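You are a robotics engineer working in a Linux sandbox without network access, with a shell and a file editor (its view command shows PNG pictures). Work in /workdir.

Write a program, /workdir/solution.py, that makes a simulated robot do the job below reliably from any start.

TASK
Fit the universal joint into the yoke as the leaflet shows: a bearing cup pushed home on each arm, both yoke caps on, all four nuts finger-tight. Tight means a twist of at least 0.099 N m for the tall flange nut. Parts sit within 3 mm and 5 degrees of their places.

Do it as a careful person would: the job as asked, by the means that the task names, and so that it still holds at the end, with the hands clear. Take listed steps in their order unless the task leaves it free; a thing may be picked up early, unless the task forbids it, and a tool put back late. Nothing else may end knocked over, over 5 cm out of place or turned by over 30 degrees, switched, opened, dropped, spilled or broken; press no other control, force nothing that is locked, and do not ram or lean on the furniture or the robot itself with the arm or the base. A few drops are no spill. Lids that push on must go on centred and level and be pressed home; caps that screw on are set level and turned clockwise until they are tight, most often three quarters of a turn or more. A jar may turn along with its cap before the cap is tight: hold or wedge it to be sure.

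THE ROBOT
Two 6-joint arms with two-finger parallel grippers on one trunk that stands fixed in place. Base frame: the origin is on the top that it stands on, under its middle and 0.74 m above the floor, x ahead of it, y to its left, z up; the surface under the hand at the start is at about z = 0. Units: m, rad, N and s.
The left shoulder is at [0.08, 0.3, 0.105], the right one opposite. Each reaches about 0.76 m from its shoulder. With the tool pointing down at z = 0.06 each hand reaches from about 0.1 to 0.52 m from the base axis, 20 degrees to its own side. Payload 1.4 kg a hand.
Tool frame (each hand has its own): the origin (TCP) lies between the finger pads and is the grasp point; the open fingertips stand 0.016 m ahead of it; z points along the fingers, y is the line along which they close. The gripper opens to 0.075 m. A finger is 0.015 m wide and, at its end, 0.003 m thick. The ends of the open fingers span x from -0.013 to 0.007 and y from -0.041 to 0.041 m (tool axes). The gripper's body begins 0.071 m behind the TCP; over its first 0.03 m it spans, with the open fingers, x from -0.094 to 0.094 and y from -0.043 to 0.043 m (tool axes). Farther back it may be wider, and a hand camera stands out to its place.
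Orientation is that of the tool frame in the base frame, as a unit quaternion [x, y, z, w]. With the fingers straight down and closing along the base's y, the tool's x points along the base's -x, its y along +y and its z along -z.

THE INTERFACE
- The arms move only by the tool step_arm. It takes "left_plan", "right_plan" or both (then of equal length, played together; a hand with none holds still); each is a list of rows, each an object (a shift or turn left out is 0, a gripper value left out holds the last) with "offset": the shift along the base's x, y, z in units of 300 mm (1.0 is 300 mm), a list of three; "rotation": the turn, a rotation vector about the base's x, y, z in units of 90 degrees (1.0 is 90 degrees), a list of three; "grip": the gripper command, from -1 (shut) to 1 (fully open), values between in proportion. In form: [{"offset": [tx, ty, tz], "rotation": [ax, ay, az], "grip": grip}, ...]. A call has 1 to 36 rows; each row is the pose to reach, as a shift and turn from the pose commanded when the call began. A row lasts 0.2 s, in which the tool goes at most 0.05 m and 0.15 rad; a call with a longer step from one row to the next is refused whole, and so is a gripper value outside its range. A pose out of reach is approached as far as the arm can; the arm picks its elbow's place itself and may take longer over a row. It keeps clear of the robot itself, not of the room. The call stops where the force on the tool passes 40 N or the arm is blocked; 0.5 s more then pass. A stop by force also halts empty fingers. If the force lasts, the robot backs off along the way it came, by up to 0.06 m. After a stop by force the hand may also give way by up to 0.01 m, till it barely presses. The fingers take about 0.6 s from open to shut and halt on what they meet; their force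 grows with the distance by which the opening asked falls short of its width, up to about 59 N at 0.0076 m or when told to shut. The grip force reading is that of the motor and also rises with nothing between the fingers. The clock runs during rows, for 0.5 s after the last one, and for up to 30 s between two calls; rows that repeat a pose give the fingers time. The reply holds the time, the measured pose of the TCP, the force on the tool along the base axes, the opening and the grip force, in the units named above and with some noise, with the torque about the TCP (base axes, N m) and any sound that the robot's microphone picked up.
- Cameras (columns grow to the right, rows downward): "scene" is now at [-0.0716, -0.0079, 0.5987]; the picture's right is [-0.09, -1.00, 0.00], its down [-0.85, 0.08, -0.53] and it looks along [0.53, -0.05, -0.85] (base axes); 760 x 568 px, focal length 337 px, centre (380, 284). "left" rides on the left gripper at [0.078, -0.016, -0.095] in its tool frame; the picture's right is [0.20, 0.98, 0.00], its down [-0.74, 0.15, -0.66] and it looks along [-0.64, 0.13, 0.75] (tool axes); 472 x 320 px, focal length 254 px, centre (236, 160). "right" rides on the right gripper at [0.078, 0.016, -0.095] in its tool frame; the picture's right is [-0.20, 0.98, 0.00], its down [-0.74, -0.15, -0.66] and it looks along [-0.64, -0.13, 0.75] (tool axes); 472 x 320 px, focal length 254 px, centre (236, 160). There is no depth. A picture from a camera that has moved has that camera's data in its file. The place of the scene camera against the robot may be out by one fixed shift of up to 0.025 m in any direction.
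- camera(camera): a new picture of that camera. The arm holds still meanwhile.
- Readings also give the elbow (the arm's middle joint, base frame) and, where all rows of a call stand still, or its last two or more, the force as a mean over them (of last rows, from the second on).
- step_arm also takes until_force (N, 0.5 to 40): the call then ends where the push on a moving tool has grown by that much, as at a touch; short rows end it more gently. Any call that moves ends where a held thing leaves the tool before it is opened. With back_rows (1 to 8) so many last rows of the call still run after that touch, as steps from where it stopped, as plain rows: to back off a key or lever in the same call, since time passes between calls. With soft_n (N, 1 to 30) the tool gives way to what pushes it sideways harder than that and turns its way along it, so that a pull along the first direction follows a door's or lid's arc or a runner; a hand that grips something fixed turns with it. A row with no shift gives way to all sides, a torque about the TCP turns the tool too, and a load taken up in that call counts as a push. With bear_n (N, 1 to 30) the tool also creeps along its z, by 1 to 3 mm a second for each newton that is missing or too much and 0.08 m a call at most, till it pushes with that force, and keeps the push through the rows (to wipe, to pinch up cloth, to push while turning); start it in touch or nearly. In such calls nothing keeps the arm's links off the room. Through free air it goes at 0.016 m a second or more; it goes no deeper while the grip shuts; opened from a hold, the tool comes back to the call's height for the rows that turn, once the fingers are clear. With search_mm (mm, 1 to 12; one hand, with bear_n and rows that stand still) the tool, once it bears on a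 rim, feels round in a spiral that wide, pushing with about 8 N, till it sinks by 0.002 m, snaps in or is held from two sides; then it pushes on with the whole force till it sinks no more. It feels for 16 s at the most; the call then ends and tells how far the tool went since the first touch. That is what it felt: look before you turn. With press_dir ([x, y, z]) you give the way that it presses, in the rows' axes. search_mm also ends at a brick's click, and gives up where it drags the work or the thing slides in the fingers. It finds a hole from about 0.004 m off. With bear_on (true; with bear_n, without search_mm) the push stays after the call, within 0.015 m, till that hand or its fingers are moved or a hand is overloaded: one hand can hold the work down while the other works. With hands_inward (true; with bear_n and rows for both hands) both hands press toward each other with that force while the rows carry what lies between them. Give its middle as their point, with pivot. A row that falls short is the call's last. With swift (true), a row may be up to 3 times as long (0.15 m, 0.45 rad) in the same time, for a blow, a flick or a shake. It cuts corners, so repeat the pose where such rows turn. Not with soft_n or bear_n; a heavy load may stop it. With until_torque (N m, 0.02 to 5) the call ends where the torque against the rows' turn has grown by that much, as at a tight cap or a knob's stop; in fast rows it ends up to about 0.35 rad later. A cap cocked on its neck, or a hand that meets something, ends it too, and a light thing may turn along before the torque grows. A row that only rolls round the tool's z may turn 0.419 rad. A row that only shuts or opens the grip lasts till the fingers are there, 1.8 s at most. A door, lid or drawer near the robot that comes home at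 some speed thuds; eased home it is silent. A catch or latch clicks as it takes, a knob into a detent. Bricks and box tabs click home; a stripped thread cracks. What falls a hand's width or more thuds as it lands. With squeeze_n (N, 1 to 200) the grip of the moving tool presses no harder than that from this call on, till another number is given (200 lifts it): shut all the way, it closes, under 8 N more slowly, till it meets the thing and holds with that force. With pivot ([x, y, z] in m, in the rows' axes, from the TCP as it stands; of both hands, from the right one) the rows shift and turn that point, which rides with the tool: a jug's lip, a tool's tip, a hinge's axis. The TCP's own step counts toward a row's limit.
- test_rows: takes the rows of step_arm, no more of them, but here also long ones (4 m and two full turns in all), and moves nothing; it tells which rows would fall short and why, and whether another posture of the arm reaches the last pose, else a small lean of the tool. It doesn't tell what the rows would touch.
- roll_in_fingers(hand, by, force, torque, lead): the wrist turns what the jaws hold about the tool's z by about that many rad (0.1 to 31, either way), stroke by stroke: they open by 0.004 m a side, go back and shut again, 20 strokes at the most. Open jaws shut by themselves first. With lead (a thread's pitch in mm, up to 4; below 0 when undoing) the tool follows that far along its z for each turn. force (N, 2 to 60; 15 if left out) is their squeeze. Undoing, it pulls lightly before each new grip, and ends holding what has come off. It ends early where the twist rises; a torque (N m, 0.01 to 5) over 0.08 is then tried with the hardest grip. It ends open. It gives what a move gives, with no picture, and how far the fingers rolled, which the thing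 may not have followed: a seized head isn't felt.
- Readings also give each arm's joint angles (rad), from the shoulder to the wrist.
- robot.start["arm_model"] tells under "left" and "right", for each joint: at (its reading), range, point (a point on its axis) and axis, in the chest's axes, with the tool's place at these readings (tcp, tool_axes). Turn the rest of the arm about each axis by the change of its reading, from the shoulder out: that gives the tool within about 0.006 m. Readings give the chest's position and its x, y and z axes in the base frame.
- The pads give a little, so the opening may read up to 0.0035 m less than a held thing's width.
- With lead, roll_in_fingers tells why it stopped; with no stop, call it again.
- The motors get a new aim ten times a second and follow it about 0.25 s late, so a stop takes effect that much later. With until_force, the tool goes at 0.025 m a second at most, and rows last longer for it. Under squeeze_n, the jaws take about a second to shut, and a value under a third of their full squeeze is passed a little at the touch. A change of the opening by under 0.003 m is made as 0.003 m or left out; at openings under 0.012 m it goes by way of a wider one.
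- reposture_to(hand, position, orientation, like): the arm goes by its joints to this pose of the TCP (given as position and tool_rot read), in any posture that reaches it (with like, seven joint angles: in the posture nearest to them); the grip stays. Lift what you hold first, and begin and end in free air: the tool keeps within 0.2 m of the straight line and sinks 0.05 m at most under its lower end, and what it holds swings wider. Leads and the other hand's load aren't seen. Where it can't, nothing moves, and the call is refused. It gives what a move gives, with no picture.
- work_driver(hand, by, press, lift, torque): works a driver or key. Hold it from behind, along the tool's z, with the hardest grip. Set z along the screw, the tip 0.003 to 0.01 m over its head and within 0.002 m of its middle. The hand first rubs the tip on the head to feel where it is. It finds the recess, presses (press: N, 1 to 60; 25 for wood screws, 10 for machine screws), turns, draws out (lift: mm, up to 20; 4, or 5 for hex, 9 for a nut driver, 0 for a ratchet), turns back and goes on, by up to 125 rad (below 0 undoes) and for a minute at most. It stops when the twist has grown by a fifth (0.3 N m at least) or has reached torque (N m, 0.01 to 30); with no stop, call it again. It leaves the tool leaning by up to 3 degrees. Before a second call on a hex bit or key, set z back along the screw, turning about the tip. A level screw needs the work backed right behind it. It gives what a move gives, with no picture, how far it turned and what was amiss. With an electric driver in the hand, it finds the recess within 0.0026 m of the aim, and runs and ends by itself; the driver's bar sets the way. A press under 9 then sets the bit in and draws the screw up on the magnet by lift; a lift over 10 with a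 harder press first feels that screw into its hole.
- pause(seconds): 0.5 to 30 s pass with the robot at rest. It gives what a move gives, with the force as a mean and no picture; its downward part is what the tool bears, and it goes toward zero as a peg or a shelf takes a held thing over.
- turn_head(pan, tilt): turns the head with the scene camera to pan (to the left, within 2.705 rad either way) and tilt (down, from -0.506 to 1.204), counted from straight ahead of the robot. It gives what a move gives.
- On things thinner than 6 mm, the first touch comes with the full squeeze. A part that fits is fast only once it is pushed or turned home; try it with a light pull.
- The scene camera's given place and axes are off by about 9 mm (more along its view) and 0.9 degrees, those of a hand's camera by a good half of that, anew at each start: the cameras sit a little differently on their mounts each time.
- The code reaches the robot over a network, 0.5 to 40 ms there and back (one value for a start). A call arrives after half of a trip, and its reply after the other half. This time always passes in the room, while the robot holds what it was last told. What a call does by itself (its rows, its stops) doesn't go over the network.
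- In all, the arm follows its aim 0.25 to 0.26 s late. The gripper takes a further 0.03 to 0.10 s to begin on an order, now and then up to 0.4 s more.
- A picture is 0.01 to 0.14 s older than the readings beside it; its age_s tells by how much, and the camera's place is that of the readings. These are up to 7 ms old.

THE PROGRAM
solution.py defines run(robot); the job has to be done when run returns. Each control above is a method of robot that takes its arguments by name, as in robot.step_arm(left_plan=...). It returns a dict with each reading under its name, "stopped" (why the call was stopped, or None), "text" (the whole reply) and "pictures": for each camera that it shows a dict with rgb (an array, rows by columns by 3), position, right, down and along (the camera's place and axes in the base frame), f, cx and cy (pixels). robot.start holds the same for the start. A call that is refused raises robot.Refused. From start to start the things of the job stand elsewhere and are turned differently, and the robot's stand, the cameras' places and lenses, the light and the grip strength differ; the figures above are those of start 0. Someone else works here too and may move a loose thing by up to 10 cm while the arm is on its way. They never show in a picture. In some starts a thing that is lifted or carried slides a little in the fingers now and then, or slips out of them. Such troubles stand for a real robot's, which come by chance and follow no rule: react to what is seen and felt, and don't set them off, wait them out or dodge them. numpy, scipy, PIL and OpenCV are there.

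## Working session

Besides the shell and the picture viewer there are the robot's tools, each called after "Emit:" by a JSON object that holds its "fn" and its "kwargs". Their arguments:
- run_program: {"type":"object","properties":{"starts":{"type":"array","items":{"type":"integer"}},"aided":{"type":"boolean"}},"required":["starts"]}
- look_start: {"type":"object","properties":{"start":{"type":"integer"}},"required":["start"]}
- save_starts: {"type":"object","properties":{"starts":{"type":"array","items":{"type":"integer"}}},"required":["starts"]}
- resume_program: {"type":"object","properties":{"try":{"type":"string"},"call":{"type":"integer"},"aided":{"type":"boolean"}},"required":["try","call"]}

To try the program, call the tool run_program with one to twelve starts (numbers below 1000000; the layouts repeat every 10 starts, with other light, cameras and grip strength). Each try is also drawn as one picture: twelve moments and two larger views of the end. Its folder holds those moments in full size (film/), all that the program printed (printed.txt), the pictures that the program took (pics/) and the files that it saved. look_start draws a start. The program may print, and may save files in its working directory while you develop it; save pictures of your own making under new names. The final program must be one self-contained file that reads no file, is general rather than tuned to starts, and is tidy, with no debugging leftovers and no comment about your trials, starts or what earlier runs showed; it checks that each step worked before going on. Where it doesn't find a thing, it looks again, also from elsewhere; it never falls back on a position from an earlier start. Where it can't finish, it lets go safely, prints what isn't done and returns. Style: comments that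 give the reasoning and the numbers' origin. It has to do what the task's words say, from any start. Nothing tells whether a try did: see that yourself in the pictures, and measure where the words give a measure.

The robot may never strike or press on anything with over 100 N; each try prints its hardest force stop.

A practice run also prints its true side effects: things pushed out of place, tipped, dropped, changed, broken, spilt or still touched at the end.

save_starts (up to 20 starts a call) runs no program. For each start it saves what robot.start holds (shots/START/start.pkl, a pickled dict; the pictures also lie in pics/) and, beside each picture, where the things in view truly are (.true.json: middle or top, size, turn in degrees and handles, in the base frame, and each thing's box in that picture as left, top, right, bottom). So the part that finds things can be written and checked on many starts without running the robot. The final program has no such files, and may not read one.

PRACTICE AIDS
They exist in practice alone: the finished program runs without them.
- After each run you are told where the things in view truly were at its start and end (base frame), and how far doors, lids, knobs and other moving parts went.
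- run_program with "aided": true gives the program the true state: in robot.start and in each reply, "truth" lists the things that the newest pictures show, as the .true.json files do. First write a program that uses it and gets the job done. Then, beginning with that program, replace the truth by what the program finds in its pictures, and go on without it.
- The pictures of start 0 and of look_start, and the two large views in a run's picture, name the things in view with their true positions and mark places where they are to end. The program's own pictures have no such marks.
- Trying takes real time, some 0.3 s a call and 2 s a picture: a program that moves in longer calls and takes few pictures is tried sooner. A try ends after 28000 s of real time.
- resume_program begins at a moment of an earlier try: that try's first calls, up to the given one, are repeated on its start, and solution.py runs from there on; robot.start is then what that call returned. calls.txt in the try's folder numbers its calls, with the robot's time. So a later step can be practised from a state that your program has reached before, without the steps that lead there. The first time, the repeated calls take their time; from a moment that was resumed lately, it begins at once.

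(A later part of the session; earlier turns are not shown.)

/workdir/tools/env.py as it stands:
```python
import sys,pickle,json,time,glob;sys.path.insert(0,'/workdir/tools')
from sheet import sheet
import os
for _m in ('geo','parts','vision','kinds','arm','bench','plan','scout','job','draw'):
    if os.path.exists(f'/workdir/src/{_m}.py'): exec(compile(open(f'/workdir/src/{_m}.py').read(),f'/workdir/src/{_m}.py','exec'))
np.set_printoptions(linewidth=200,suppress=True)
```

```bash
cd /workdir; grep "identify\|PRINT\|> inspect\|find \| pick \|shove\|> achieve" runs/047_start53/log.txt | cut -c1-210 | sed -n '1,70p'; ls runs/047_start53/ck*
```

```text
[6] > achieve the spider t=10.2 real=20
[6] > pick t=10.2 real=20
[6] > inspect [268.0 -264.0 8.0] spider 0.0000 t=10.2 real=20
[20]    identify  [268.0 -264.0 8.0] spider 0.0000 ->  (2.2s) 
[20]    identify  [400.9 -186.7 16.0] ->  (2.5s) 
[20] > inspect [365.3 -350.6 8.0] spider 0.0040 t=44.2 real=82
[22]    identify  [342.0 -330.1 8.0] spider 0.0040 -> cup[348.2 -335.9 21.3 0.0 0.0 43.5] truth [6 9 1] y-46.0 t90 (2.6s) 
[22]    identify  [374.7 -317.6 16.0] ->  (3.1s) 
[24] > inspect [28.0 -232.0 8.0] spider 0.0080 t=61.6 real=112
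[26]    identify  [28.0 -232.0 8.0] spider 0.0080 ->  (3.3s) 
[26]    identify  [126.1 -223.0 16.0] ->  (3.1s) 
[26] > inspect [28.0 -296.0 8.0] spider 0.0120 t=70.2 real=135
[41]    identify  [28.0 -296.0 8.0] spider 0.0120 ->  (3.7s) 
[41]    identify  [21.5 -236.2 16.0] ->  (3.2s) 
[41] > inspect [169.1 -379.8 8.0] spider 0.0160 t=128.3 real=226
[44]    identify  [173.2 -369.3 8.0] spider 0.0160 -> spider[168.6 -369.9 12.0 0.0 0.0 39.3] truth [8 4 0] y131.0 t0 (3.1s) 
[44]    find spider [210.7 -211.0 -0.0] -> spider[168.6 -369.9 12.0 0.0 0.0 39.3] truth [8 4 0] y131.0 t0 (49.7s) 
[44]    pick spider[168.6 -369.9 12.0 0.0 0.0 39.3] truth [8 4 0] y131.0 t0 -> Choice(2.9 right w=0.016 short=None grasp[-0.0 -32.5 11.0 127.3 127.3 0.0])
[47]    identify  [168.6 -369.9 12.0] -> spider[169.3 -371.0 12.0 0.0 0.0 40.0] truth [7 5 0] y131.0 t0 (3.0s) 
[76] > achieve the cup of the first saddle t=199.5 real=348
[76] > pick t=199.5 real=351
[76]    find cup [210.7 -211.0 -0.0] -> cup[348.2 -335.9 21.3 0.0 0.0 43.5] truth [6 9 1] y-46.0 t90 (0.0s) 
[76]    pick cup[348.2 -335.9 21.3 0.0 0.0 43.5] truth [6 9 1] y-46.0 t90 -> Choice(5.2 right w=0.027 short=None grasp[-13.9 0.0 10.6 177.3 0.0 31.3])
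[79]    identify  [348.2 -335.9 21.3] -> cup[351.4 -333.0 21.3 0.0 0.0 43.9] truth [3 6 1] y-46.0 t90 (2.5s) 
[121] > achieve the cup of the second saddle t=277.4 real=477
[121] > pick t=277.4 real=479
[121] > inspect [374.7 -192.6 8.0] cup 0.0000 t=277.4 real=479
[123]    identify  [384.6 -196.9 8.0] cup 0.0000 -> nut[380.1 -197.8 6.5 0.0 0.0 -6.6] truth [3 10 0] y83.0 t0 (3.0s) 
[123]    identify  [365.9 -318.8 17.5] ->  (2.8s) 
[123] > inspect [288.4 -468.2 8.0] cup 0.0040 t=282.0 real=500
[125]    identify  [286.6 -467.3 8.0] cup 0.0040 -> nut[284.5 -467.1 6.5 0.0 0.0 21.5] truth [9 7 1] y-7.0 t0 (2.7s) 
[125]    identify  [459.1 -461.4 17.5] -> cup[461.3 -457.6 21.4 0.2 -0.5 43.0] truth [10 11 1] y-46.0 t90 (2.2s) 
[125]    find cup [210.7 -211.0 -0.0] -> cup[461.3 -457.6 21.4 0.2 -0.5 43.0] truth [10 11 1] y-46.0 t90 (16.7s) 
[125]    pick cup[461.3 -457.6 21.4 0.2 -0.5 43.0] truth [10 11 1] y-46.0 t90 -> Choice(2.6 right w=0.027 short=None grasp[-8.0 0.0 12.6 180.0 0.0 0.0])
[128]    identify  [461.3 -457.6 21.4] -> cup[463.8 -458.2 21.3 0.0 0.0 43.8] truth [8 11 1] y-46.0 t90 (2.4s) 
[170] > achieve the cup of the first free arm t=370.6 real=657
[170] > pick t=370.6 real=658
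[170] > inspect [420.3 -374.5 8.0] cup 0.0000 t=370.6 real=658
[172]    identify  [420.3 -374.5 8.0] cup 0.0000 -> cup[414.5 -377.7 13.3 0.0 0.0 43.0] truth [-21 11 9] y-46.0 t90 (3.1s) 
[172]    find cup [210.7 -211.0 -0.0] -> cup[414.5 -377.7 13.3 0.0 0.0 43.0] truth [-21 11 9] y-46.0 t90 (3.7s) 
[172]    pick cup[414.5 -377.7 13.3 0.0 0.0 43.0] truth [-21 11 9] y-46.0 t90 -> Choice(4.3 right w=0.027 short=None grasp[-5.5 0.0 13.0 177.3 0.0 31.3])
[175]    identify  [414.5 -377.7 13.3] ->  (3.3s) 
[175] > pick t=387.1 real=693
[175]    find cup [210.7 -211.0 -0.0] -> cup[409.4 -364.7 13.3 0.0 0.0 42.6] truth [-16 -2 9] y-46.0 t90 (0.0s) 
[175]    pick cup[409.4 -364.7 13.3 0.0 0.0 42.6] truth [-16 -2 9] y-46.0 t90 -> Choice(4.8 right w=0.027 short=None grasp[-1.0 0.0 12.6 0.0 180.0 0.0])
[177]    identify  [409.4 -364.7 13.3] -> cup[387.0 -376.6 21.3 0.0 0.0 43.8] truth [7 10 1] y-46.0 t90 (2.9s) 
[177] > pick t=399.6 real=713
[177]    find cup [210.7 -211.0 -0.0] -> cup[387.4 -376.2 13.3 0.0 0.0 44.2] truth [6 9 9] y-46.0 t90 (0.0s) 
[177]    pick cup[387.4 -376.2 13.3 0.0 0.0 44.2] truth [6 9 9] y-46.0 t90 -> Choice(2.6 right w=0.027 short=None grasp[-5.0 0.0 13.0 179.3 0.0 15.7])
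[179]    identify  [387.4 -376.2 13.3] -> cup[386.4 -377.2 21.3 0.0 0.0 43.7] truth [7 10 1] y-46.0 t90 (3.3s) 
[230] > achieve the cup of the second free arm t=487.1 real=875
[230] > pick t=487.1 real=877
[230] > inspect [236.1 -189.4 8.0] cup 0.0000 t=487.1 real=877
[232]    identify  [240.2 -200.3 8.0] cup 0.0000 ->  (0.8s) 
[232]    identify  [276.6 -93.5 17.5] -> cap[298.5 -100.1 9.5 0.0 0.0 25.6] truth [-1 5 1] y-154.0 t0 (3.0s) 
[232] > inspect [538.1 -333.7 8.0] cup 0.0040 t=491.2 real=889
[234]    identify  [527.3 -339.7 8.0] cup 0.0040 -> nut[525.7 -337.6 6.5 0.0 0.0 45.5] truth [6 13 0] y-164.0 t0 (3.1s) 
[234]    identify  [493.0 -375.4 17.5] ->  (1.9s) 
[236] > inspect [468.1 -439.7 8.0] cup 0.0080 t=509.5 real=918
[238]    identify  [439.9 -429.4 8.0] cup 0.0080 -> cup[423.7 -418.8 21.3 0.0 0.0 43.0] truth [8 13 -0] y-45.0 t90 (3.4s) 
[238]    find cup [210.7 -211.0 -0.0] -> cup[423.7 -418.8 21.3 0.0 0.0 43.0] truth [8 13 -0] y-45.0 t90 (18.3s) 
[238]    pick cup[423.7 -418.8 21.3 0.0 0.0 43.0] truth [8 13 -0] y-45.0 t90 -> Choice(inf right w=0.027 short=None grasp[-6.3 0.0 12.0 0.0 180.0 0.0])
[238]    shove cup[423.7 -418.8 21.3 0.0 0.0 43.0] truth [8 13 -0] y-45.0 t90 Choice(inf right w=0.027 short=None grasp[-6.3 0.0 12.0 0.0 180.0 0.0]) -> Choice(inf right w=0.027 short=None grasp[-6.3 0.0 12.0 0
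[238] > inspect [423.7 -418.8 21.3] cup t=512.4 real=930
[240]    identify  [449.7 -429.3 8.0] cup 0.0000 -> cup[424.1 -416.4 21.3 0.0 0.0 43.5] truth [8 10 -0] y-45.0 t90 (3.3s) 
[240] PRINT Working on the cup of the second free arm: there is no way to take the cup.
[240] > pick t=520.9 real=944
[240]    find cup [210.7 -211.0 -0.0] -> cup[424.1 -416.4 21.3 0.0 0.0 43.5] truth [8 10 -0] y-45.0 t90 (0.0s) 
[240]    pick cup[424.1 -416.4 21.3 0.0 0.0 43.5] truth [8 10 -0] y-45.0 t90 -> Choice(inf right w=0.027 short=None grasp[-6.3 0.0 12.0 0.0 180.0 0.0])
[240]    shove cup[424.1 -416.4 21.3 0.0 0.0 43.5] truth [8 10 -0] y-45.0 t90 Choice(inf right w=0.027 short=None grasp[-6.3 0.0 12.0 0.0 180.0 0.0]) -> Choice(inf right w=0.027 short=None grasp[-6.3 0.0 12.0 0
runs/047_start53/ck_0006.pkl
runs/047_start53/ck_0054.pkl
runs/047_start53/ck_0072.pkl
runs/047_start53/ck_0076.pkl
runs/047_start53/ck_0088.pkl
runs/047_start53/ck_0108.pkl
runs/047_start53/ck_0118.pkl
runs/047_start53/ck_0121.pkl
runs/047_start53/ck_0139.pkl
runs/047_start53/ck_0156.pkl
runs/047_start53/ck_0166.pkl
runs/047_start53/ck_0170.pkl
runs/047_start53/ck_0175.pkl
runs/047_start53/ck_0177.pkl
runs/047_start53/ck_0194.pkl
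runs/047_start53/ck_0215.pkl
runs/047_start53/ck_0226.pkl
runs/047_start53/ck_0230.pkl
runs/047_start53/ck_0240.pkl
runs/047_start53/ck_0242.pkl
runs/047_start53/ck_0245.pkl
runs/047_start53/ck_0247.pkl
runs/047_start53/ck_0249.pkl
runs/047_start53/ck_0251.pkl
runs/047_start53/ck_0253.pkl
runs/047_start53/ck_0255.pkl
runs/047_start53/ck_0257.pkl
runs/047_start53/ck_0259.pkl
runs/047_start53/ck_0261.pkl
runs/047_start53/ck_0263.pkl
runs/047_start53/ck_0265.pkl
runs/047_start53/ck_0267.pkl
runs/047_start53/ck_0269.pkl
```

```bash
cd /workdir && ls && wc -l src/*.py && cat tools/x.sh && cat tools/lib.py
```

```text
__pycache__
old
pics
runs
shots
solution.py
src
start0
tools
v
   321 src/arm.py
   319 src/bench.py
   154 src/dbg.py
    28 src/draw.py
   190 src/geo.py
   535 src/job.py
   141 src/kinds.py
   184 src/parts.py
   349 src/plan.py
   205 src/scout.py
   244 src/vision.py
  2670 total
#!/bin/bash
# x.sh [until] [checkpoint] -> development build ; x.sh final -> clean build
cd /workdir; M="src/geo.py src/parts.py src/vision.py src/kinds.py src/arm.py src/bench.py src/plan.py src/scout.py src/job.py"
if [ "$1" = final ]; then tools/mk.sh $M; exit; fi
echo -e "\nUNTIL=${1:-99};RESUME='${2:+/workdir/$2}'" > v/cfg.py
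tools/mk.sh $M src/draw.py v/cfg.py src/dbg.py $3
exec(open('/workdir/tools/env.py').read())
from PIL import Image
def rundir(n):
    r=str(n).split('_'); return glob.glob(f'/workdir/runs/{int(r[0]):03d}_start'+(r[1] if r[1:] else '*'))[0]
def shot(d,n,side=None):
    f=glob.glob(f'{d}/pics/{n:03d}_{side or "*"}.png')[0]; j=json.load(open(f[:-4]+'.json')); j['rgb']=np.array(Image.open(f).convert('RGB')); return j
def handpic(d,n):
    m=pickle.load(open(f'{d}/p{n:04d}.pkl','rb')); m['shot']['rgb']=cv2.imdecode(m['shot']['rgb'],1); p=Picture(m['shot'],m['tint']); p.rgb=m['shot']['rgb']; p.motors=m['motors']; p.camera=m['camera']; p.tool=m['tool']
    p.in_front=[(FINGERS[s],inverse(m['mount'])@pose(s*m['width']/2*EY)) for s in (1,-1)]; p.meta=m; return p
import gzip
class _R: Refused=KeyError
class _U(pickle.Unpickler):
    def persistent_load(s,i): return _R() if i[0]=='robot' else globals()[i[1]] if i[0]=='g' else FINGERS[i[1]]
def ck(d,n):
    _,f=_U(gzip.open(f'{d}/ck_{n:04d}.pkl')).load(); f.bench.cells=Bench(f.bench.yoke).cells; f.bench.refresh(); f.bench.__dict__.setdefault('swept',Bench(f.bench.yoke).swept); [g.__dict__.setdefault('rejected',None) for g in f.goals]; f.__dict__.setdefault('searched',[]); f.room.__dict__.setdefault('stoppages',[]); f.room.__dict__.setdefault('chance',np.random.default_rng(0)); return f
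def parts(room,hand,joints,width,load=None,without=None):
    self=room
    hinges, _, tools = hand.chain.hinges(np.reshape(joints, (-1, 6)))
    centres, radii = hand.balls(joints, width); skin = finger_points(width)
    if load: skin = np.vstack([skin, carry(load[1], load[0].corners[::1 + len(load[0].corners) // 60])])
    points = np.concatenate([carry_each(tools, skin), centres], 1); radii = np.r_[np.zeros(len(skin)), radii]
    rm = self.bench.distance(points.reshape(-1, 3), without).reshape(points.shape[:2]) - radii
    some = np.r_[0:len(skin):5, len(skin):len(radii) - 4]
    own = [segment_distance(points[:, some], a, b) - radius - radii[some] for a, b, radius in self.frame(hand)]
    some, shoulder, elbow = some[:-7], hinges[:, 1, None], hinges[:, 2, None]
    own += [segment_distance(points[:, some], shoulder, end) - radius - radii[some] for end, radius in ((shoulder, 0.053), (elbow, 0.038))]
    other = self.hands[hand is self.hands[0]]
    (theirs,), their_radii = other.balls(other.from_motors(other.home))
    other_arm = np.linalg.norm(centres[:, :, None] - theirs, axis=-1) - radii[len(skin):, None] - their_radii
    return np.array([rm[:,:len(skin)].min(1),rm[:,len(skin):].min(1), other_arm.min((1, 2))] + [distance.min(1) for distance in own]).T*1e3
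PARTS='fingers body other foot knuckle mast Rplate Rpost Lplate Lpost shoulder upper'
def why(f,th,spare=SPARE,top=8):
    print(PARTS)
    for h in f.hands:
        G=th.kind.grasps; holds=(th.place@th.kind.symmetries@G.poses[:,None]); W=np.broadcast_to(G.widths[:,None],holds.shape[:2]).ravel(); holds=holds.reshape(-1,4,4)
        q=h.chain.solve(holds); q2=h.chain.solve(HOVER@holds); ok=(np.minimum(h.margin(q),h.margin(q2))>0.05)&(holds[:,2,2]<-0.45)&(abs(holds[:,2,1])<0.55); rows=[]
        for w in np.unique(W):
            s=ok&(W==w)
            if s.any(): rows+=list(zip(np.minimum(parts(f.room,h,q[s],min(w+spare,OPENING),without=th),parts(f.room,h,q2[s],min(w+spare,OPENING),without=th)),q[s],W[s]))
        rows.sort(key=lambda r:-r[0].min()); print(h.side,len(rows))
        for c,qq,w in rows[:top]: print('  ',fmt(c,0),fmt(qq/DEG,0),w)
```

```bash
cd /workdir && cat src/job.py
```

```text
# ---------------------------------------------------------------- the job

NUT_HOME = 91.5 * MM        # the height of a nut's middle when it is down on the cap
NEARLY_HOME = NUT_HOME + 3 * MM     # pictures give that height to 1.5 mm; a crossed thread would jam 6 mm up
PITCH = 1.25 * MM           # of the M8 studs
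TIGHT = 0.15                # N m at which a stroke stops: half as much again as the task asks
ROUND_NUT = 0.022           # an opening that leaves 4 mm beside its corners
BEARING = 10                # N upward that tell of a touch; the joints' friction gives 3 that way
OVER_NUT = pose(0.014 * EZ)     # from a grip on a nut to where the tips are 6 mm above it


def plan_of_work(yoke):
    """The leaflet's steps: the spider, the cups in the saddles, the free cups, the caps, the nuts crosswise."""
    centre, circling, sideways = yoke @ AXIS, [1.5 * EX, 1.5 * EY], [2.7 * EY, 0 * EZ]
    yield Goal("the spider", SPIDERS, centre, EZ, lead=15, catch=2, shorts=[0], sway=circling)
    for k, arm in zip((0, 2, 1, 3), ("first saddle", "second saddle", "first free arm", "second free arm")):
        seat = centre @ spin(k * 90 * DEG * EZ) @ lying_at(32.3 * MM * EX, math.pi)
        catch, shorts = (8, [0, 3, 6]) if k % 2 else (10, [0, 3, 6, 9])
        yield Goal(f"the cup of the {arm}", CUPS, seat, -EX, lead=20, catch=catch, shorts=shorts, sway=sideways)
    for side, name in ((1, "first"), (-1, "second")):
        seat = centre @ lying_at(np.array([side * STUD_X, 0, CAP_HEIGHT / 2]) * MM, math.pi / 2)
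        yield Goal(f"the {name} cap", CAPS, seat, EZ, lead=35, catch=12, shorts=[0, 3, 6], sway=circling)
    for a, b, name in ((1, 1, "first"), (-1, -1, "second"), (1, -1, "third"), (-1, 1, "fourth")):
        seat = yoke @ pose(np.array([a * STUD_X, b * STUD_Y, STUD_TOP + 2]) * MM)      # where its thread takes
        yield Goal(f"the {name} nut", NUTS, seat, EZ, lead=8, catch=2.5, shorts=[0], sway=circling)


def in_pads(planned, place, share=1.0):
    """Between the pads a part can only slide and turn in their plane."""
    return nudged(planned, share * gap(planned, place) * [1, 0, 1, 0, 1, 0])


def apart(A, B, lever):
    """How far two poses differ, with a turn counted at the end of a lever."""
    return size(gap(A, B) * [1, 1, 1, lever, lever, lever])


class Fitter(Scout):
    """Brings the parts to their places."""

    def __init__(self, robot):
        super().__init__(robot)
        self.goals, self.steps, self.goal, self.planner = [], [], None, None
        self.hint = None        # near where the next part is to be looked for
        self.taken = None       # the held part's pose in the hand when it was gripped, or when it last slid
        self.misfits = 0        # how often it would not go in

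    # ---- measuring

    @property
    def seat(self):
        """A cup's place follows the spider, which has a millimetre of play; in a saddle it follows half way."""
        goal, spider = self.goal, self.goals[0]
        if goal.kind is not CUPS:
            return goal.seat
        on_arm = spider.thing.place @ inverse(spider.seat) @ goal.seat
        in_saddle = abs(goal.seat[:3, 0] @ self.bench.yoke[:3, 0]) > 0.5
        place = goal.seat[:3, 3] + (on_arm - goal.seat)[:3, 3] * [1, 1, 0] * (0.5 if in_saddle else 1.0) + 0.3 * MM * EZ
        return pose(place, goal.seat[:3, :3] if in_saddle else lying_at(place, heading(on_arm[:3, 0]))[:3, :3])

    @property
    def way_out(self):
        return self.seat[:3, :3] @ self.goal.way_out

    def standing_out(self, place):
        return float((place - self.seat)[:3, 3] @ self.way_out)

    def follow_spider(self, picture):
        spider = self.goals[0]
        if self.goal.kind is CUPS and picture.tied:
            match = picture.fit(single(SPIDER), spider.thing.place, spider.seat, belief([1, 1, 0.3], [0.5, 0.5, 3]),
                                self.bench.assembly(spider.thing) + self.carried(picture))
            if match.share > 0.45 and match.count > 50:
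                spider.thing.place = match.place

    def spider_is_askew(self):
        """Till a cup holds it, a push on its arm may turn it. At 3.5 degrees the arm's chamfer misses a cup in the saddle."""
        spider = self.goals[0]
        return self.goal.kind is CUPS and len(self.bench.fitted) == 1 and abs(gap(spider.seat, spider.thing.place)[5]) > 3.5 * DEG

    def measure(self, picture, distances):
        """The pose of a part that is on its way in, about so far from its seat; None if it isn't there."""
        goal, seat, along = self.goal, self.seat, np.abs(self.goal.way_out)
        pieces, others = single(goal.kind.shape), self.bench.assembly(goal.thing)
        firmness = belief(0.7 + 3 * along, 2 + 10 * along * (goal.kind is NUTS), seat[:3, :3])
        turns = (-20, 0, 20) if goal.kind is NUTS else (0,)
        starts = [seat @ pose(goal.way_out * distance) @ spin(angle * DEG * EZ) for distance in distances for angle in turns]
        matches = [picture.fit(pieces, start, start, firmness, others, reaches=(3, 2, 2))
                   for _, start in picture.search(pieces, starts, 2, others)[:3]]
        match = max(matches, key=lambda one: one.share, default=None)
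        if match is None or match.count < 30:
            return None
        score = picture.slide(picture.template(pieces, match.place, others), 0)[0]
        merit = match.share - picture.shows_through(goal.kind.shape, match.place, others) + 2 * score
        return match.place if merit > 0.45 else None

    def check(self):
        """Look where the part truly is; gives how far it stands out. One that is not there is to be found anew."""
        goal, point, self.visits = self.goal, self.seat[:3, 3], []
        lowest = NUT_HOME - point[2] if goal.kind is NUTS else 0
        for _ in range(4):
            picture = self.visit(point + 0.012 * EZ, goal.thing, self.way_out)
            if picture is None or not picture.tied:
                continue
            self.follow_spider(picture)
            place = self.measure(picture, np.arange(lowest, goal.lead, 1.5 * MM))
            if place is not None:
                goal.thing.place = place
                return self.standing_out(place)
        self.bench.fitted.remove(goal.thing)
        goal.thing, goal.pushes = None, 0
        self.lose_track(point)
        raise Trouble(f"{goal.name} is not in its place")

    def lose_track(self, point, radius=0.14):
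        """Someone may have moved a part by 0.1 m, or it may have rolled."""
        self.hint = point * [1, 1, 0]
        self.forget(point, radius)

    def confirm(self, picture, thing):
        """From over a part it shows best which way round it lies."""
        seen = None if thing is self.goal.rejected else self.bench.identify(picture, thing.place[:3, 3])
        if seen is None or size((seen.place - thing.place)[:2, 3]) > 0.015:
            return
        if seen.kind is not thing.kind or min(apart(thing.place, seen.place @ S, 0.03) for S in seen.kind.symmetries) > 0.025:
            self.bench.loose.remove(thing)
            self.bench.enter(seen)
            raise Trouble(f"the {thing.kind.name} does not lie as it seemed to")

    def relocate(self, picture, thing, place, radius):
        """A loose part's pose as this picture has it, if it lies within so many metres of where it seemed to."""
        merit, match = self.bench.locate(picture, thing.kind, place, radius, spread=0.7 * radius / MM, tries=3)
        if merit < 0.7:
            self.lose_track(thing.place[:3, 3])
            self.bench.chart(picture)
            raise Trouble(f"the {thing.kind.name} is no longer where it was")
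        thing.place = settled(match.place, thing.place)
        return match.place

    def watch(self):
        """A picture with a part in the hand: is it still there, and has it slid?

        Pictures tell little along the line of sight, so the pose at the grip keeps a pull on the estimate.
        """
        hand, held = self.busy, self.held
        picture = self.look(hand)
        if hand.width < 0.006:
            self.note_loss(picture.tool @ held.place)
            raise Trouble(f"the {held.kind.name} has slipped out of the fingers")
        pieces, others, axes = single(held.kind.shape), self.bench.assembly(), picture.tool[:3, :3]
        expected, firmness = picture.tool @ in_pads(self.taken, held.place, 0.6), belief([1.5, 0.3, 1.5], [0.7, 1.5, 0.7], axes)
        match = picture.fit(pieces, picture.tool @ held.place, expected, firmness, others)
        if match.share < 0.7:
            starts = [nudged(expected, np.r_[axes[:, 2] * z, axes[:, 1] * angle * DEG])
                      for z in (-0.004, 0, 0.004, 0.008) for angle in range(-60, 61, 10)]
            for _, start in picture.search(pieces, starts, 10, others, level=False)[:4]:
                start = picture.tool @ in_pads(self.taken, inverse(picture.tool) @ start)
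                other = picture.fit(pieces, start, start, firmness, others)
                match = other if other.share > match.share + 0.08 else match
        if held.kind is NUTS and match.share < 0.8:     # one that lay on its side may have its flange at the other end
            start = nudged(match.place, np.r_[0, 0, 0, math.pi * axes[:, 1]])
            other = picture.fit(pieces, start, start, firmness, others)
            match = other if other.share > max(0.8, match.share + 0.15) else match
        if match.share > 0.3:
            held.place = inverse(picture.tool) @ match.place
        if apart(self.taken, held.place, 0.025) > 0.004:
            self.taken = in_pads(self.taken, held.place)
        self.follow_spider(picture)
        return picture

    def note_loss(self, place):
        """A part that is lost close to its seat may have stayed in it."""
        kind, self.held = self.held.kind, None
        offset = (place - self.seat)[:3, 3]
        if size(np.cross(offset, self.way_out)) < 0.006 and size(offset) < self.goal.lead + 0.012:
            self.goal.thing = Thing(kind, self.seat)
            self.bench.fitted.append(self.goal.thing)
        else:
            self.lose_track(place[:3, 3])

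    # ---- taking

    def withdraw(self, hand, distance=0.025):
        """Out along the fingers as far as the arm lets it, and a little up."""
        place = hand.chain.tool(hand.aimed())
        for share in (1, 0.5):
            away = pose(0.003 * EZ) @ place @ pose(-share * distance * EZ)
            if hand.margin(hand.chain.solve(away)) > 0:
                hand.glide(away, pressing=True, rest=1)
                return

    def pick(self):
        thing = self.find(self.goal.kind, self.hint)
        choice = self.planner.pick(thing)
        if choice.cost > 2 * STOP_COST + 2:
            choice = self.planner.shove(thing, choice)
        hand, planned = choice.hand, thing.place
        if not np.isfinite(choice.cost):
            if thing is self.goal.rejected:
                raise DeadEnd(f"the {thing.kind.name} can't be taken out again")
            self.bench.loose.remove(thing)
            self.inspect(thing.place[:3, 3], thing.kind)        # from another side more of its surroundings may show
            raise Trouble(f"there is no way to take the {thing.kind.name}")
        if not hand.calibrated:
            self.planner = None
            return self.calibrate(hand)
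        if choice.grasp is None:
            return self.shove(thing, choice)
        self.go(hand, HOVER @ thing.place @ choice.grasp, min(choice.width + self.goal.spare(thing), OPENING))
        picture = self.look(hand)
        self.confirm(picture, thing)
        place = self.relocate(picture, thing, planned, 0.02)
        if apart(planned, thing.place, 0.03) > 0.008:
            return self.bench.clear_round(thing)        # the grasp is to be chosen anew
        for height in (0.012, 0, 0, 0, 0, 0):
            if hand.glide(pose(height * EZ) @ place @ choice.grasp, pace=0.01) or hand.reading("ft_force")[2] > BEARING:
                self.withdraw(hand)
                raise Trouble("the hand met something")
            place = self.relocate(self.look(hand), thing, place, 0.004)
            miss = (inverse(hand.place) @ place @ choice.grasp)[:3, 3]
            if size(miss * [1, 0.4, 1]) < 0.9 * MM:     # along y the pads centre the part
                break
        self.grip(hand, thing, choice.width)
        self.taken, self.misfits = in_pads(inverse(choice.grasp), inverse(hand.place) @ place), 0
        self.held = Thing(thing.kind, self.taken)
        self.bench.loose.remove(thing)
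        hand.glide(HOVER @ hand.place, pace=0.008)

    def shove(self, thing, choice):
        """Push a part into the open, slowly so that it does not roll on; there it is looked for anew."""
        hand = choice.hand
        self.go(hand, HOVER @ choice.place, 0.0)
        self.look(hand)
        self.lose_track(thing.place[:3, 3] + choice.short / 2, SHOVE)
        ending = (hand.glide(choice.place, pace=0.008) or hand.glide(pose(choice.short) @ choice.place, pace=0.004, pressing=True)
                  or hand.glide(pose(0.9 * choice.short) @ choice.place, pressing=True, rest=0))
        hand.glide(HOVER @ hand.place, pressing=True)
        if ending:
            raise Trouble(ending)
        self.inspect(thing.place[:3, 3] + choice.short, thing.kind)

    def grip(self, hand, thing, width):
        """At 30 N the pads give by 0.3 to 1 mm. A wider reading means that they hold more, such as a cup's cradle."""
        hand.open_to(0, squeeze_n=30)
        if not -3.5 * MM < hand.width - width < (0 if thing.kind is CUPS else 2.2 * MM):
            hand.open_to(min(width + self.goal.spare(thing), OPENING))
            self.withdraw(hand)
            self.lose_track(thing.place[:3, 3])
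            raise Trouble(f"the fingers did not close on the {thing.kind.name} as they should")
        if thing.kind is not NUTS:
            hand.open_to(0, squeeze_n=50)

    # ---- putting

    def let_go(self, spare):
        """The wrist is soft and would spring up, so first the part's weight is handed over to what it rests on."""
        hand = self.busy
        hand.press(hand.place, -self.held.kind.weight * EZ)
        thing, self.held = Thing(self.held.kind, hand.place @ self.held.place), None
        hand.open_to(min(hand.width + spare + MM, OPENING))
        self.withdraw(hand)
        return thing

    def put(self, aside=False):
        """A part that twice would not go in is put down, to be looked at and taken anew."""
        self.watch()
        choice = self.planner.put(self.busy, inverse(self.held.place), self.busy.width + MM, aside or self.misfits > 1)
        if not np.isfinite(choice.cost):
            raise Trouble(f"there is no way to put the {self.held.kind.name} anywhere")
        (self.put_down if choice.short is None else self.insert)(choice)

    def has_slid(self, planned):
        return apart(planned, self.held.place, 0.025) > 0.003

    def put_down(self, choice):
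        hand, planned = self.busy, self.held.place
        self.go(hand, HOVER @ choice.place @ inverse(planned))
        self.watch()
        if self.has_slid(planned):
            return
        lowest = carry(choice.place, self.held.kind.shape.corners)[:, 2].min()
        for height in (0.006, -1.5 * MM):       # a little into the bench, so that it is sure to be down
            if hand.glide(pose((height - lowest) * EZ) @ choice.place @ inverse(self.held.place), pace=0.008):
                hand.glide(HOVER @ hand.place)
                raise Trouble(f"the {self.held.kind.name} did not come down as it should")
        thing = self.let_go(SPARE)
        thing.place = thing.kind.at_rest(thing.place)
        self.bench.enter(thing)
        self.hint = thing.place[:3, 3]

    def holding(self, choice, distance, aside):
        """The tool's pose with the part so far out of its seat, and a little aside."""
        return pose(self.way_out * distance + aside) @ self.seat @ choice.place @ inverse(self.held.place)

    def insert(self, choice):
        """Line the part up just outside its place and work it in. 

        If it stays on a rim, it most likely sits nearer to the camera than it seems to, or farther from it.
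        """
        goal, hand, planned = self.goal, self.busy, self.held.place
        self.go(hand, self.holding(choice, goal.lead + 0.008, 0))
        sight = np.cross(self.way_out, np.cross(hand.place[:3, :3] @ SIGHT, self.way_out))
        for aside in (np.outer([0, -1.6, 1.6, -3.2, 3.2], sight) + 0.7 * EZ) * MM:
            if self.spider_is_askew():
                self.misfits = 2
                raise Trouble("the spider has turned aside")
            if not self.line_up(choice, aside, planned):
                return
            if self.work_in(choice, aside) < goal.catch:
                goal.thing = self.let_go(SLACK)
                goal.thing.place = goal.thing.place @ inverse(choice.place)
                return self.bench.fitted.append(goal.thing)
            hand.glide(self.holding(choice, goal.lead + 0.007, aside), pace=0.008, pressing=True)
        self.misfits += 1
        raise Trouble(f"{goal.name} does not go in")

    def line_up(self, choice, aside, planned):
        """By sight, and along the way in, so that the joints' friction acts as it will later. False if the part slid."""
        tied = self.watch().tied
        for distance in (0.004, 0.002, 0, 0, 0):
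            if self.has_slid(planned):
                return False
            self.busy.glide(self.holding(choice, self.goal.lead + distance, aside), pace=0.008)
            picture = self.watch()
            tied |= picture.tied
            miss = gap(picture.tool @ self.held.place, self.holding(choice, self.goal.lead, aside) @ self.held.place)
            if distance == 0 and size(np.cross(miss[:3], self.way_out)) < 0.7 * MM and size(np.cross(miss[3:], self.way_out)) < 1.5 * DEG:
                break
        if not tied:
            self.misfits += 1
            raise Trouble("the yoke does not show from here")
        return True

    def work_in(self, choice, aside):
        """Sway the part in, step by step; gives how far it then stands out.

        The wrist yields 2 to 5 mm to a newton, so where the part lags, some force is added.
        """
        goal, out, force, stride = self.goal, self.goal.lead, 0, 6.5 * MM
        for step in range(10):
            target = max(out - stride, choice.short - 2 * MM)
            sway = goal.sway @ self.seat[:3, :3].T * (1 + force / 8)
            ending = self.busy.press(self.holding(choice, target, aside), -force * self.way_out, sway, pressing=step > 0)
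            before, out = out, self.standing_out(self.watch().tool @ self.held.place)
            stuck = before - out < MM or (not force and out - target > 2.5 * MM)
            if ending or out < min(choice.short + 1.2 * MM, goal.catch - 0.8 * MM) or (stuck and (out < goal.catch or force == 4)):
                break
            force += 2 * stuck
            stride = MM if stuck else before - out if force else max(6.5 * MM, goal.lead - out)
        return out

    # ---- bringing home

    def push(self, force):
        """Push the part in with the tips of the shut fingers."""
        goal, out = self.goal, self.way_out
        face = self.seat @ pose(goal.way_out * (goal.kind.shape.corners @ goal.way_out).max(),
                                turn(np.cross(goal.way_out, EX) * math.pi / 2))
        back = pose(out * (max(self.standing_out(goal.thing.place), 0) + 0.005))
        ends = face @ PUSHES
        best = cheapest(Choice(cost + 0.5 * (hand is not self.busy) + 2 * (not hand.calibrated), hand, place=end)
                        for hand in self.hands
                        for cost, end in zip(self.room.risk(hand, np.array([ends, back @ ends]), 0.0, goal.thing).max(0), ends))
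        hand = best.hand
        if not np.isfinite(best.cost):
            raise Trouble(f"the fingers can't get behind {goal.name}")
        if not hand.calibrated:
            return self.calibrate(hand)
        self.go(hand, pose(out * 0.004) @ back @ best.place, 0.0)
        self.look(hand)
        hand.glide(back @ best.place)
        if not hand.glide(best.place, pace=0.003, rest=0, pressing=True):
            hand.press(best.place, -out * force)
        hand.glide(back @ best.place, pace=0.005, rest=0, pressing=True)
        goal.pushes += 1
        goal.thing.place = self.seat

    def stroke(self, hand):
        """The cost, the start and the length (rad) of the longest clear clockwise stroke from a grip on two flats.

        The tips stand 1.7 mm below the nut's middle. Far out, the wrist's range calls for a little lean.
        """
        nut, angles, choices = self.goal.thing, np.arange(-12, 36) * 15 * DEG, []
        for pitch, cost in ((0, 0.0), (7 * DEG, 0.5)):
            grasp = pose(-1.7 * MM * EZ, hanging(0, pitch)) @ pose(-FINGER_SKIN[0] * EZ)
            tools = np.array([nut.place @ spin(-angle * EZ) @ grasp for angle in angles])
            risks = self.room.risk(hand, np.array([tools, OVER_NUT @ tools]), ROUND_NUT, nut).max(0)
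            choices += [Choice(cost + 0.3 * risks[first:last + 1].max() + 6 / (last - first), hand, place=tools[first],
                               short=angles[last] - angles[first])
                        for first in range(0, 24, 4) for last in range(first + 3, first + 16)]
        return cheapest(choices)

    def note_nut(self, place):
        """On its stud a nut has only a height and a yaw."""
        self.goal.thing.place = lying_at([*self.goal.seat[:2, 3], place[2, 3]], heading(place[:3, 0]))

    def poise(self, hand):
        """Turn the open fingers back above the nut, and look how it stands. Gives the next stroke."""
        nut, stroke = self.goal.thing, self.stroke(hand)
        if np.isfinite(stroke.cost):
            hand.roll(OVER_NUT @ stroke.place)
            match = self.look(hand).fit(single(NUT), nut.place, nut.place, belief([0.7, 0.7, 1.5], [1, 1, 10]), self.bench.assembly(nut))
            if match.share > 0.4:
                self.note_nut(match.place)
            stroke = self.stroke(hand)
        if not np.isfinite(stroke.cost):
            raise Trouble(f"there is no room to turn {self.goal.name}")
        return stroke

    def turn_nut(self, hand, stroke):
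        """One stroke, from above the nut to above it. Gives how far it went, and whether the torque stopped it."""
        nut, turned, ending = self.goal.thing, 0.0, None
        hand.glide(OVER_NUT @ stroke.place, stroke.place, pace=0.007)
        if size((hand.place - stroke.place)[:3, 3]) < 3.5 * MM:     # else a finger stands on the nut
            hand.open_to(0, squeeze_n=30)
        if 11.5 * MM < hand.width < 15.5 * MM:                      # 13 mm over the flats, 15 over the corners
            sinking, before = 0.8 * MM + stroke.short / (2 * math.pi) * PITCH, hand.joints[5]
            shares = [*np.linspace(0, 1, 1 + round(stroke.short / (15 * DEG)))[1:], 1]
            path = [hand.chain.solve(nudged(nut.place, -share * np.r_[sinking * EZ, stroke.short * EZ]) @ inverse(nut.place) @ stroke.place)
                    for share in shares]
            ending = hand.run(path, pressing=True, until_torque=TIGHT, swift=bool(nut.place[2, 3] > NEARLY_HOME))
            turned = abs(hand.joints[5] - before)
            self.note_nut(nudged(nut.place, -turned * np.r_[PITCH / (2 * math.pi) * EZ, EZ]))
        hand.open_to(ROUND_NUT)
        hand.run([hand.chain.solve(OVER_NUT @ hand.chain.tool(hand.aimed()))] * 2, pressing=True)
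        return turned, "torque" in (ending or "")

    def screw(self):
        """Turn the nut down stroke by stroke. It is tight when it is down and twice refuses the torque."""
        goal, nut = self.goal, self.goal.thing
        self.note_nut(nut.place)
        stroke = min(map(self.stroke, self.hands), key=lambda stroke: stroke.cost + (not stroke.hand.calibrated))
        hand, due, refusals, misses = stroke.hand, nut.place[2, 3], 0, 0
        if not np.isfinite(stroke.cost):
            raise Trouble(f"no hand can turn {goal.name}")
        if not hand.calibrated:
            return self.calibrate(hand)
        self.go(hand, OVER_NUT @ stroke.place, ROUND_NUT)
        stroke = self.poise(hand)
        while refusals < 2:
            if nut.place[2, 3] - due > 3 * MM or misses > 3:
                raise Trouble(f"{goal.name} does not follow the fingers")
            turned, refused = self.turn_nut(hand, stroke)
            refusals = refusals + 1 if refused and turned < 12 * DEG else int(refused)
            due, misses = due - turned / (2 * math.pi) * PITCH, misses + (turned < 30 * DEG and not refused)
            stroke = self.poise(hand)
        if nut.place[2, 3] > NEARLY_HOME:
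            raise Trouble(f"{goal.name} jams before it is down")
        self.settle(lying_at([*goal.seat[:2, 3], NUT_HOME], heading(nut.place[:3, 0])))

    def settle(self, place):
        self.goal.thing.place, self.goal.done = place, True
        self.bench.firm.append(self.goal.thing)

    def finish(self):
        goal, out = self.goal, self.check()
        if goal.kind is NUTS:
            self.screw()
        elif out < 1.5 * MM and goal.kind is CAPS:
            self.settle(goal.seat)
        elif out < 1.5 * MM and (goal.pushes or goal.kind is SPIDERS):
            goal.done = True
        elif goal.pushes < 5:
            self.push(8 + 4 * goal.pushes)
        else:
            raise DeadEnd(f"{goal.name} does not go home")

    # ---- the whole

    def achieve(self, goal):
        """Each step goes by what is in the hand and in the yoke, so after a trouble the work goes on from there."""
        self.goal, self.planner, self.hint = goal, None, self.bench.yoke[:3, 3]
        self.room.failures, self.room.stoppages, self.visits = [], [], []
        goal.done, troubles = False, 0
        for _ in range(70):
            try:
                if goal.thing:
                    self.finish()
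                elif self.spider_is_askew() and not self.held:
                    return self.take_back(self.goals[0])
                else:
                    self.planner = self.planner or Planner(self.room, goal, self.seat)
                    (self.put if self.held else self.pick)()
                if goal.done:
                    return
            except Trouble as trouble:
                print(f"Working on {goal.name}: {trouble}.")
                troubles, self.planner = troubles + 1, None
                if troubles > 15:
                    break
                if self.errand:
                    self.room.failures.append(self.errand)
        raise DeadEnd(f"{goal.name} takes too many steps")

    def take_back(self, goal):
        """Count a fitted part as loose, so that it is taken and set anew."""
        self.bench.fitted.remove(goal.thing)
        self.bench.loose.append(goal.thing)
        goal.rejected, goal.thing, goal.done = goal.thing, None, False
        self.steps.insert(0, goal)

    def work(self):
        """Work on one cup may shift another, so they are looked at again before the caps hide them, and at the end."""
        if self.bench is None:
            self.survey()
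            self.goals = list(plan_of_work(self.bench.yoke))
            self.steps = self.goals[:5] + self.goals[1:4] + self.goals[5:] + self.goals[3:5]
        for _ in range(len(self.steps) + 8):
            if self.steps:
                self.achieve(self.steps[0])
                self.steps = self.steps[self.steps[0].done:]

    def leave(self):
        """Put down what is in the hand, and get the hands clear."""
        for _ in range(6):
            try:
                if not self.held:
                    return self.park()
                self.planner = Planner(self.room, self.goal, self.seat)
                self.put(aside=True)
            except Trouble as trouble:
                print(f"Clearing up: {trouble}.")


def run(robot):
    fitter = Fitter(robot)
    try:
        fitter.work()
    except (Trouble, DeadEnd) as trouble:
        print(f"Stopped: {trouble}.")
    fitter.leave()
    missing = [goal.name for goal in fitter.goals if not goal.done] if fitter.goals else ["all of it"]
    print("Not done: " + ", ".join(missing) + "." if missing else "The joint is fitted and the nuts are tight.")
```

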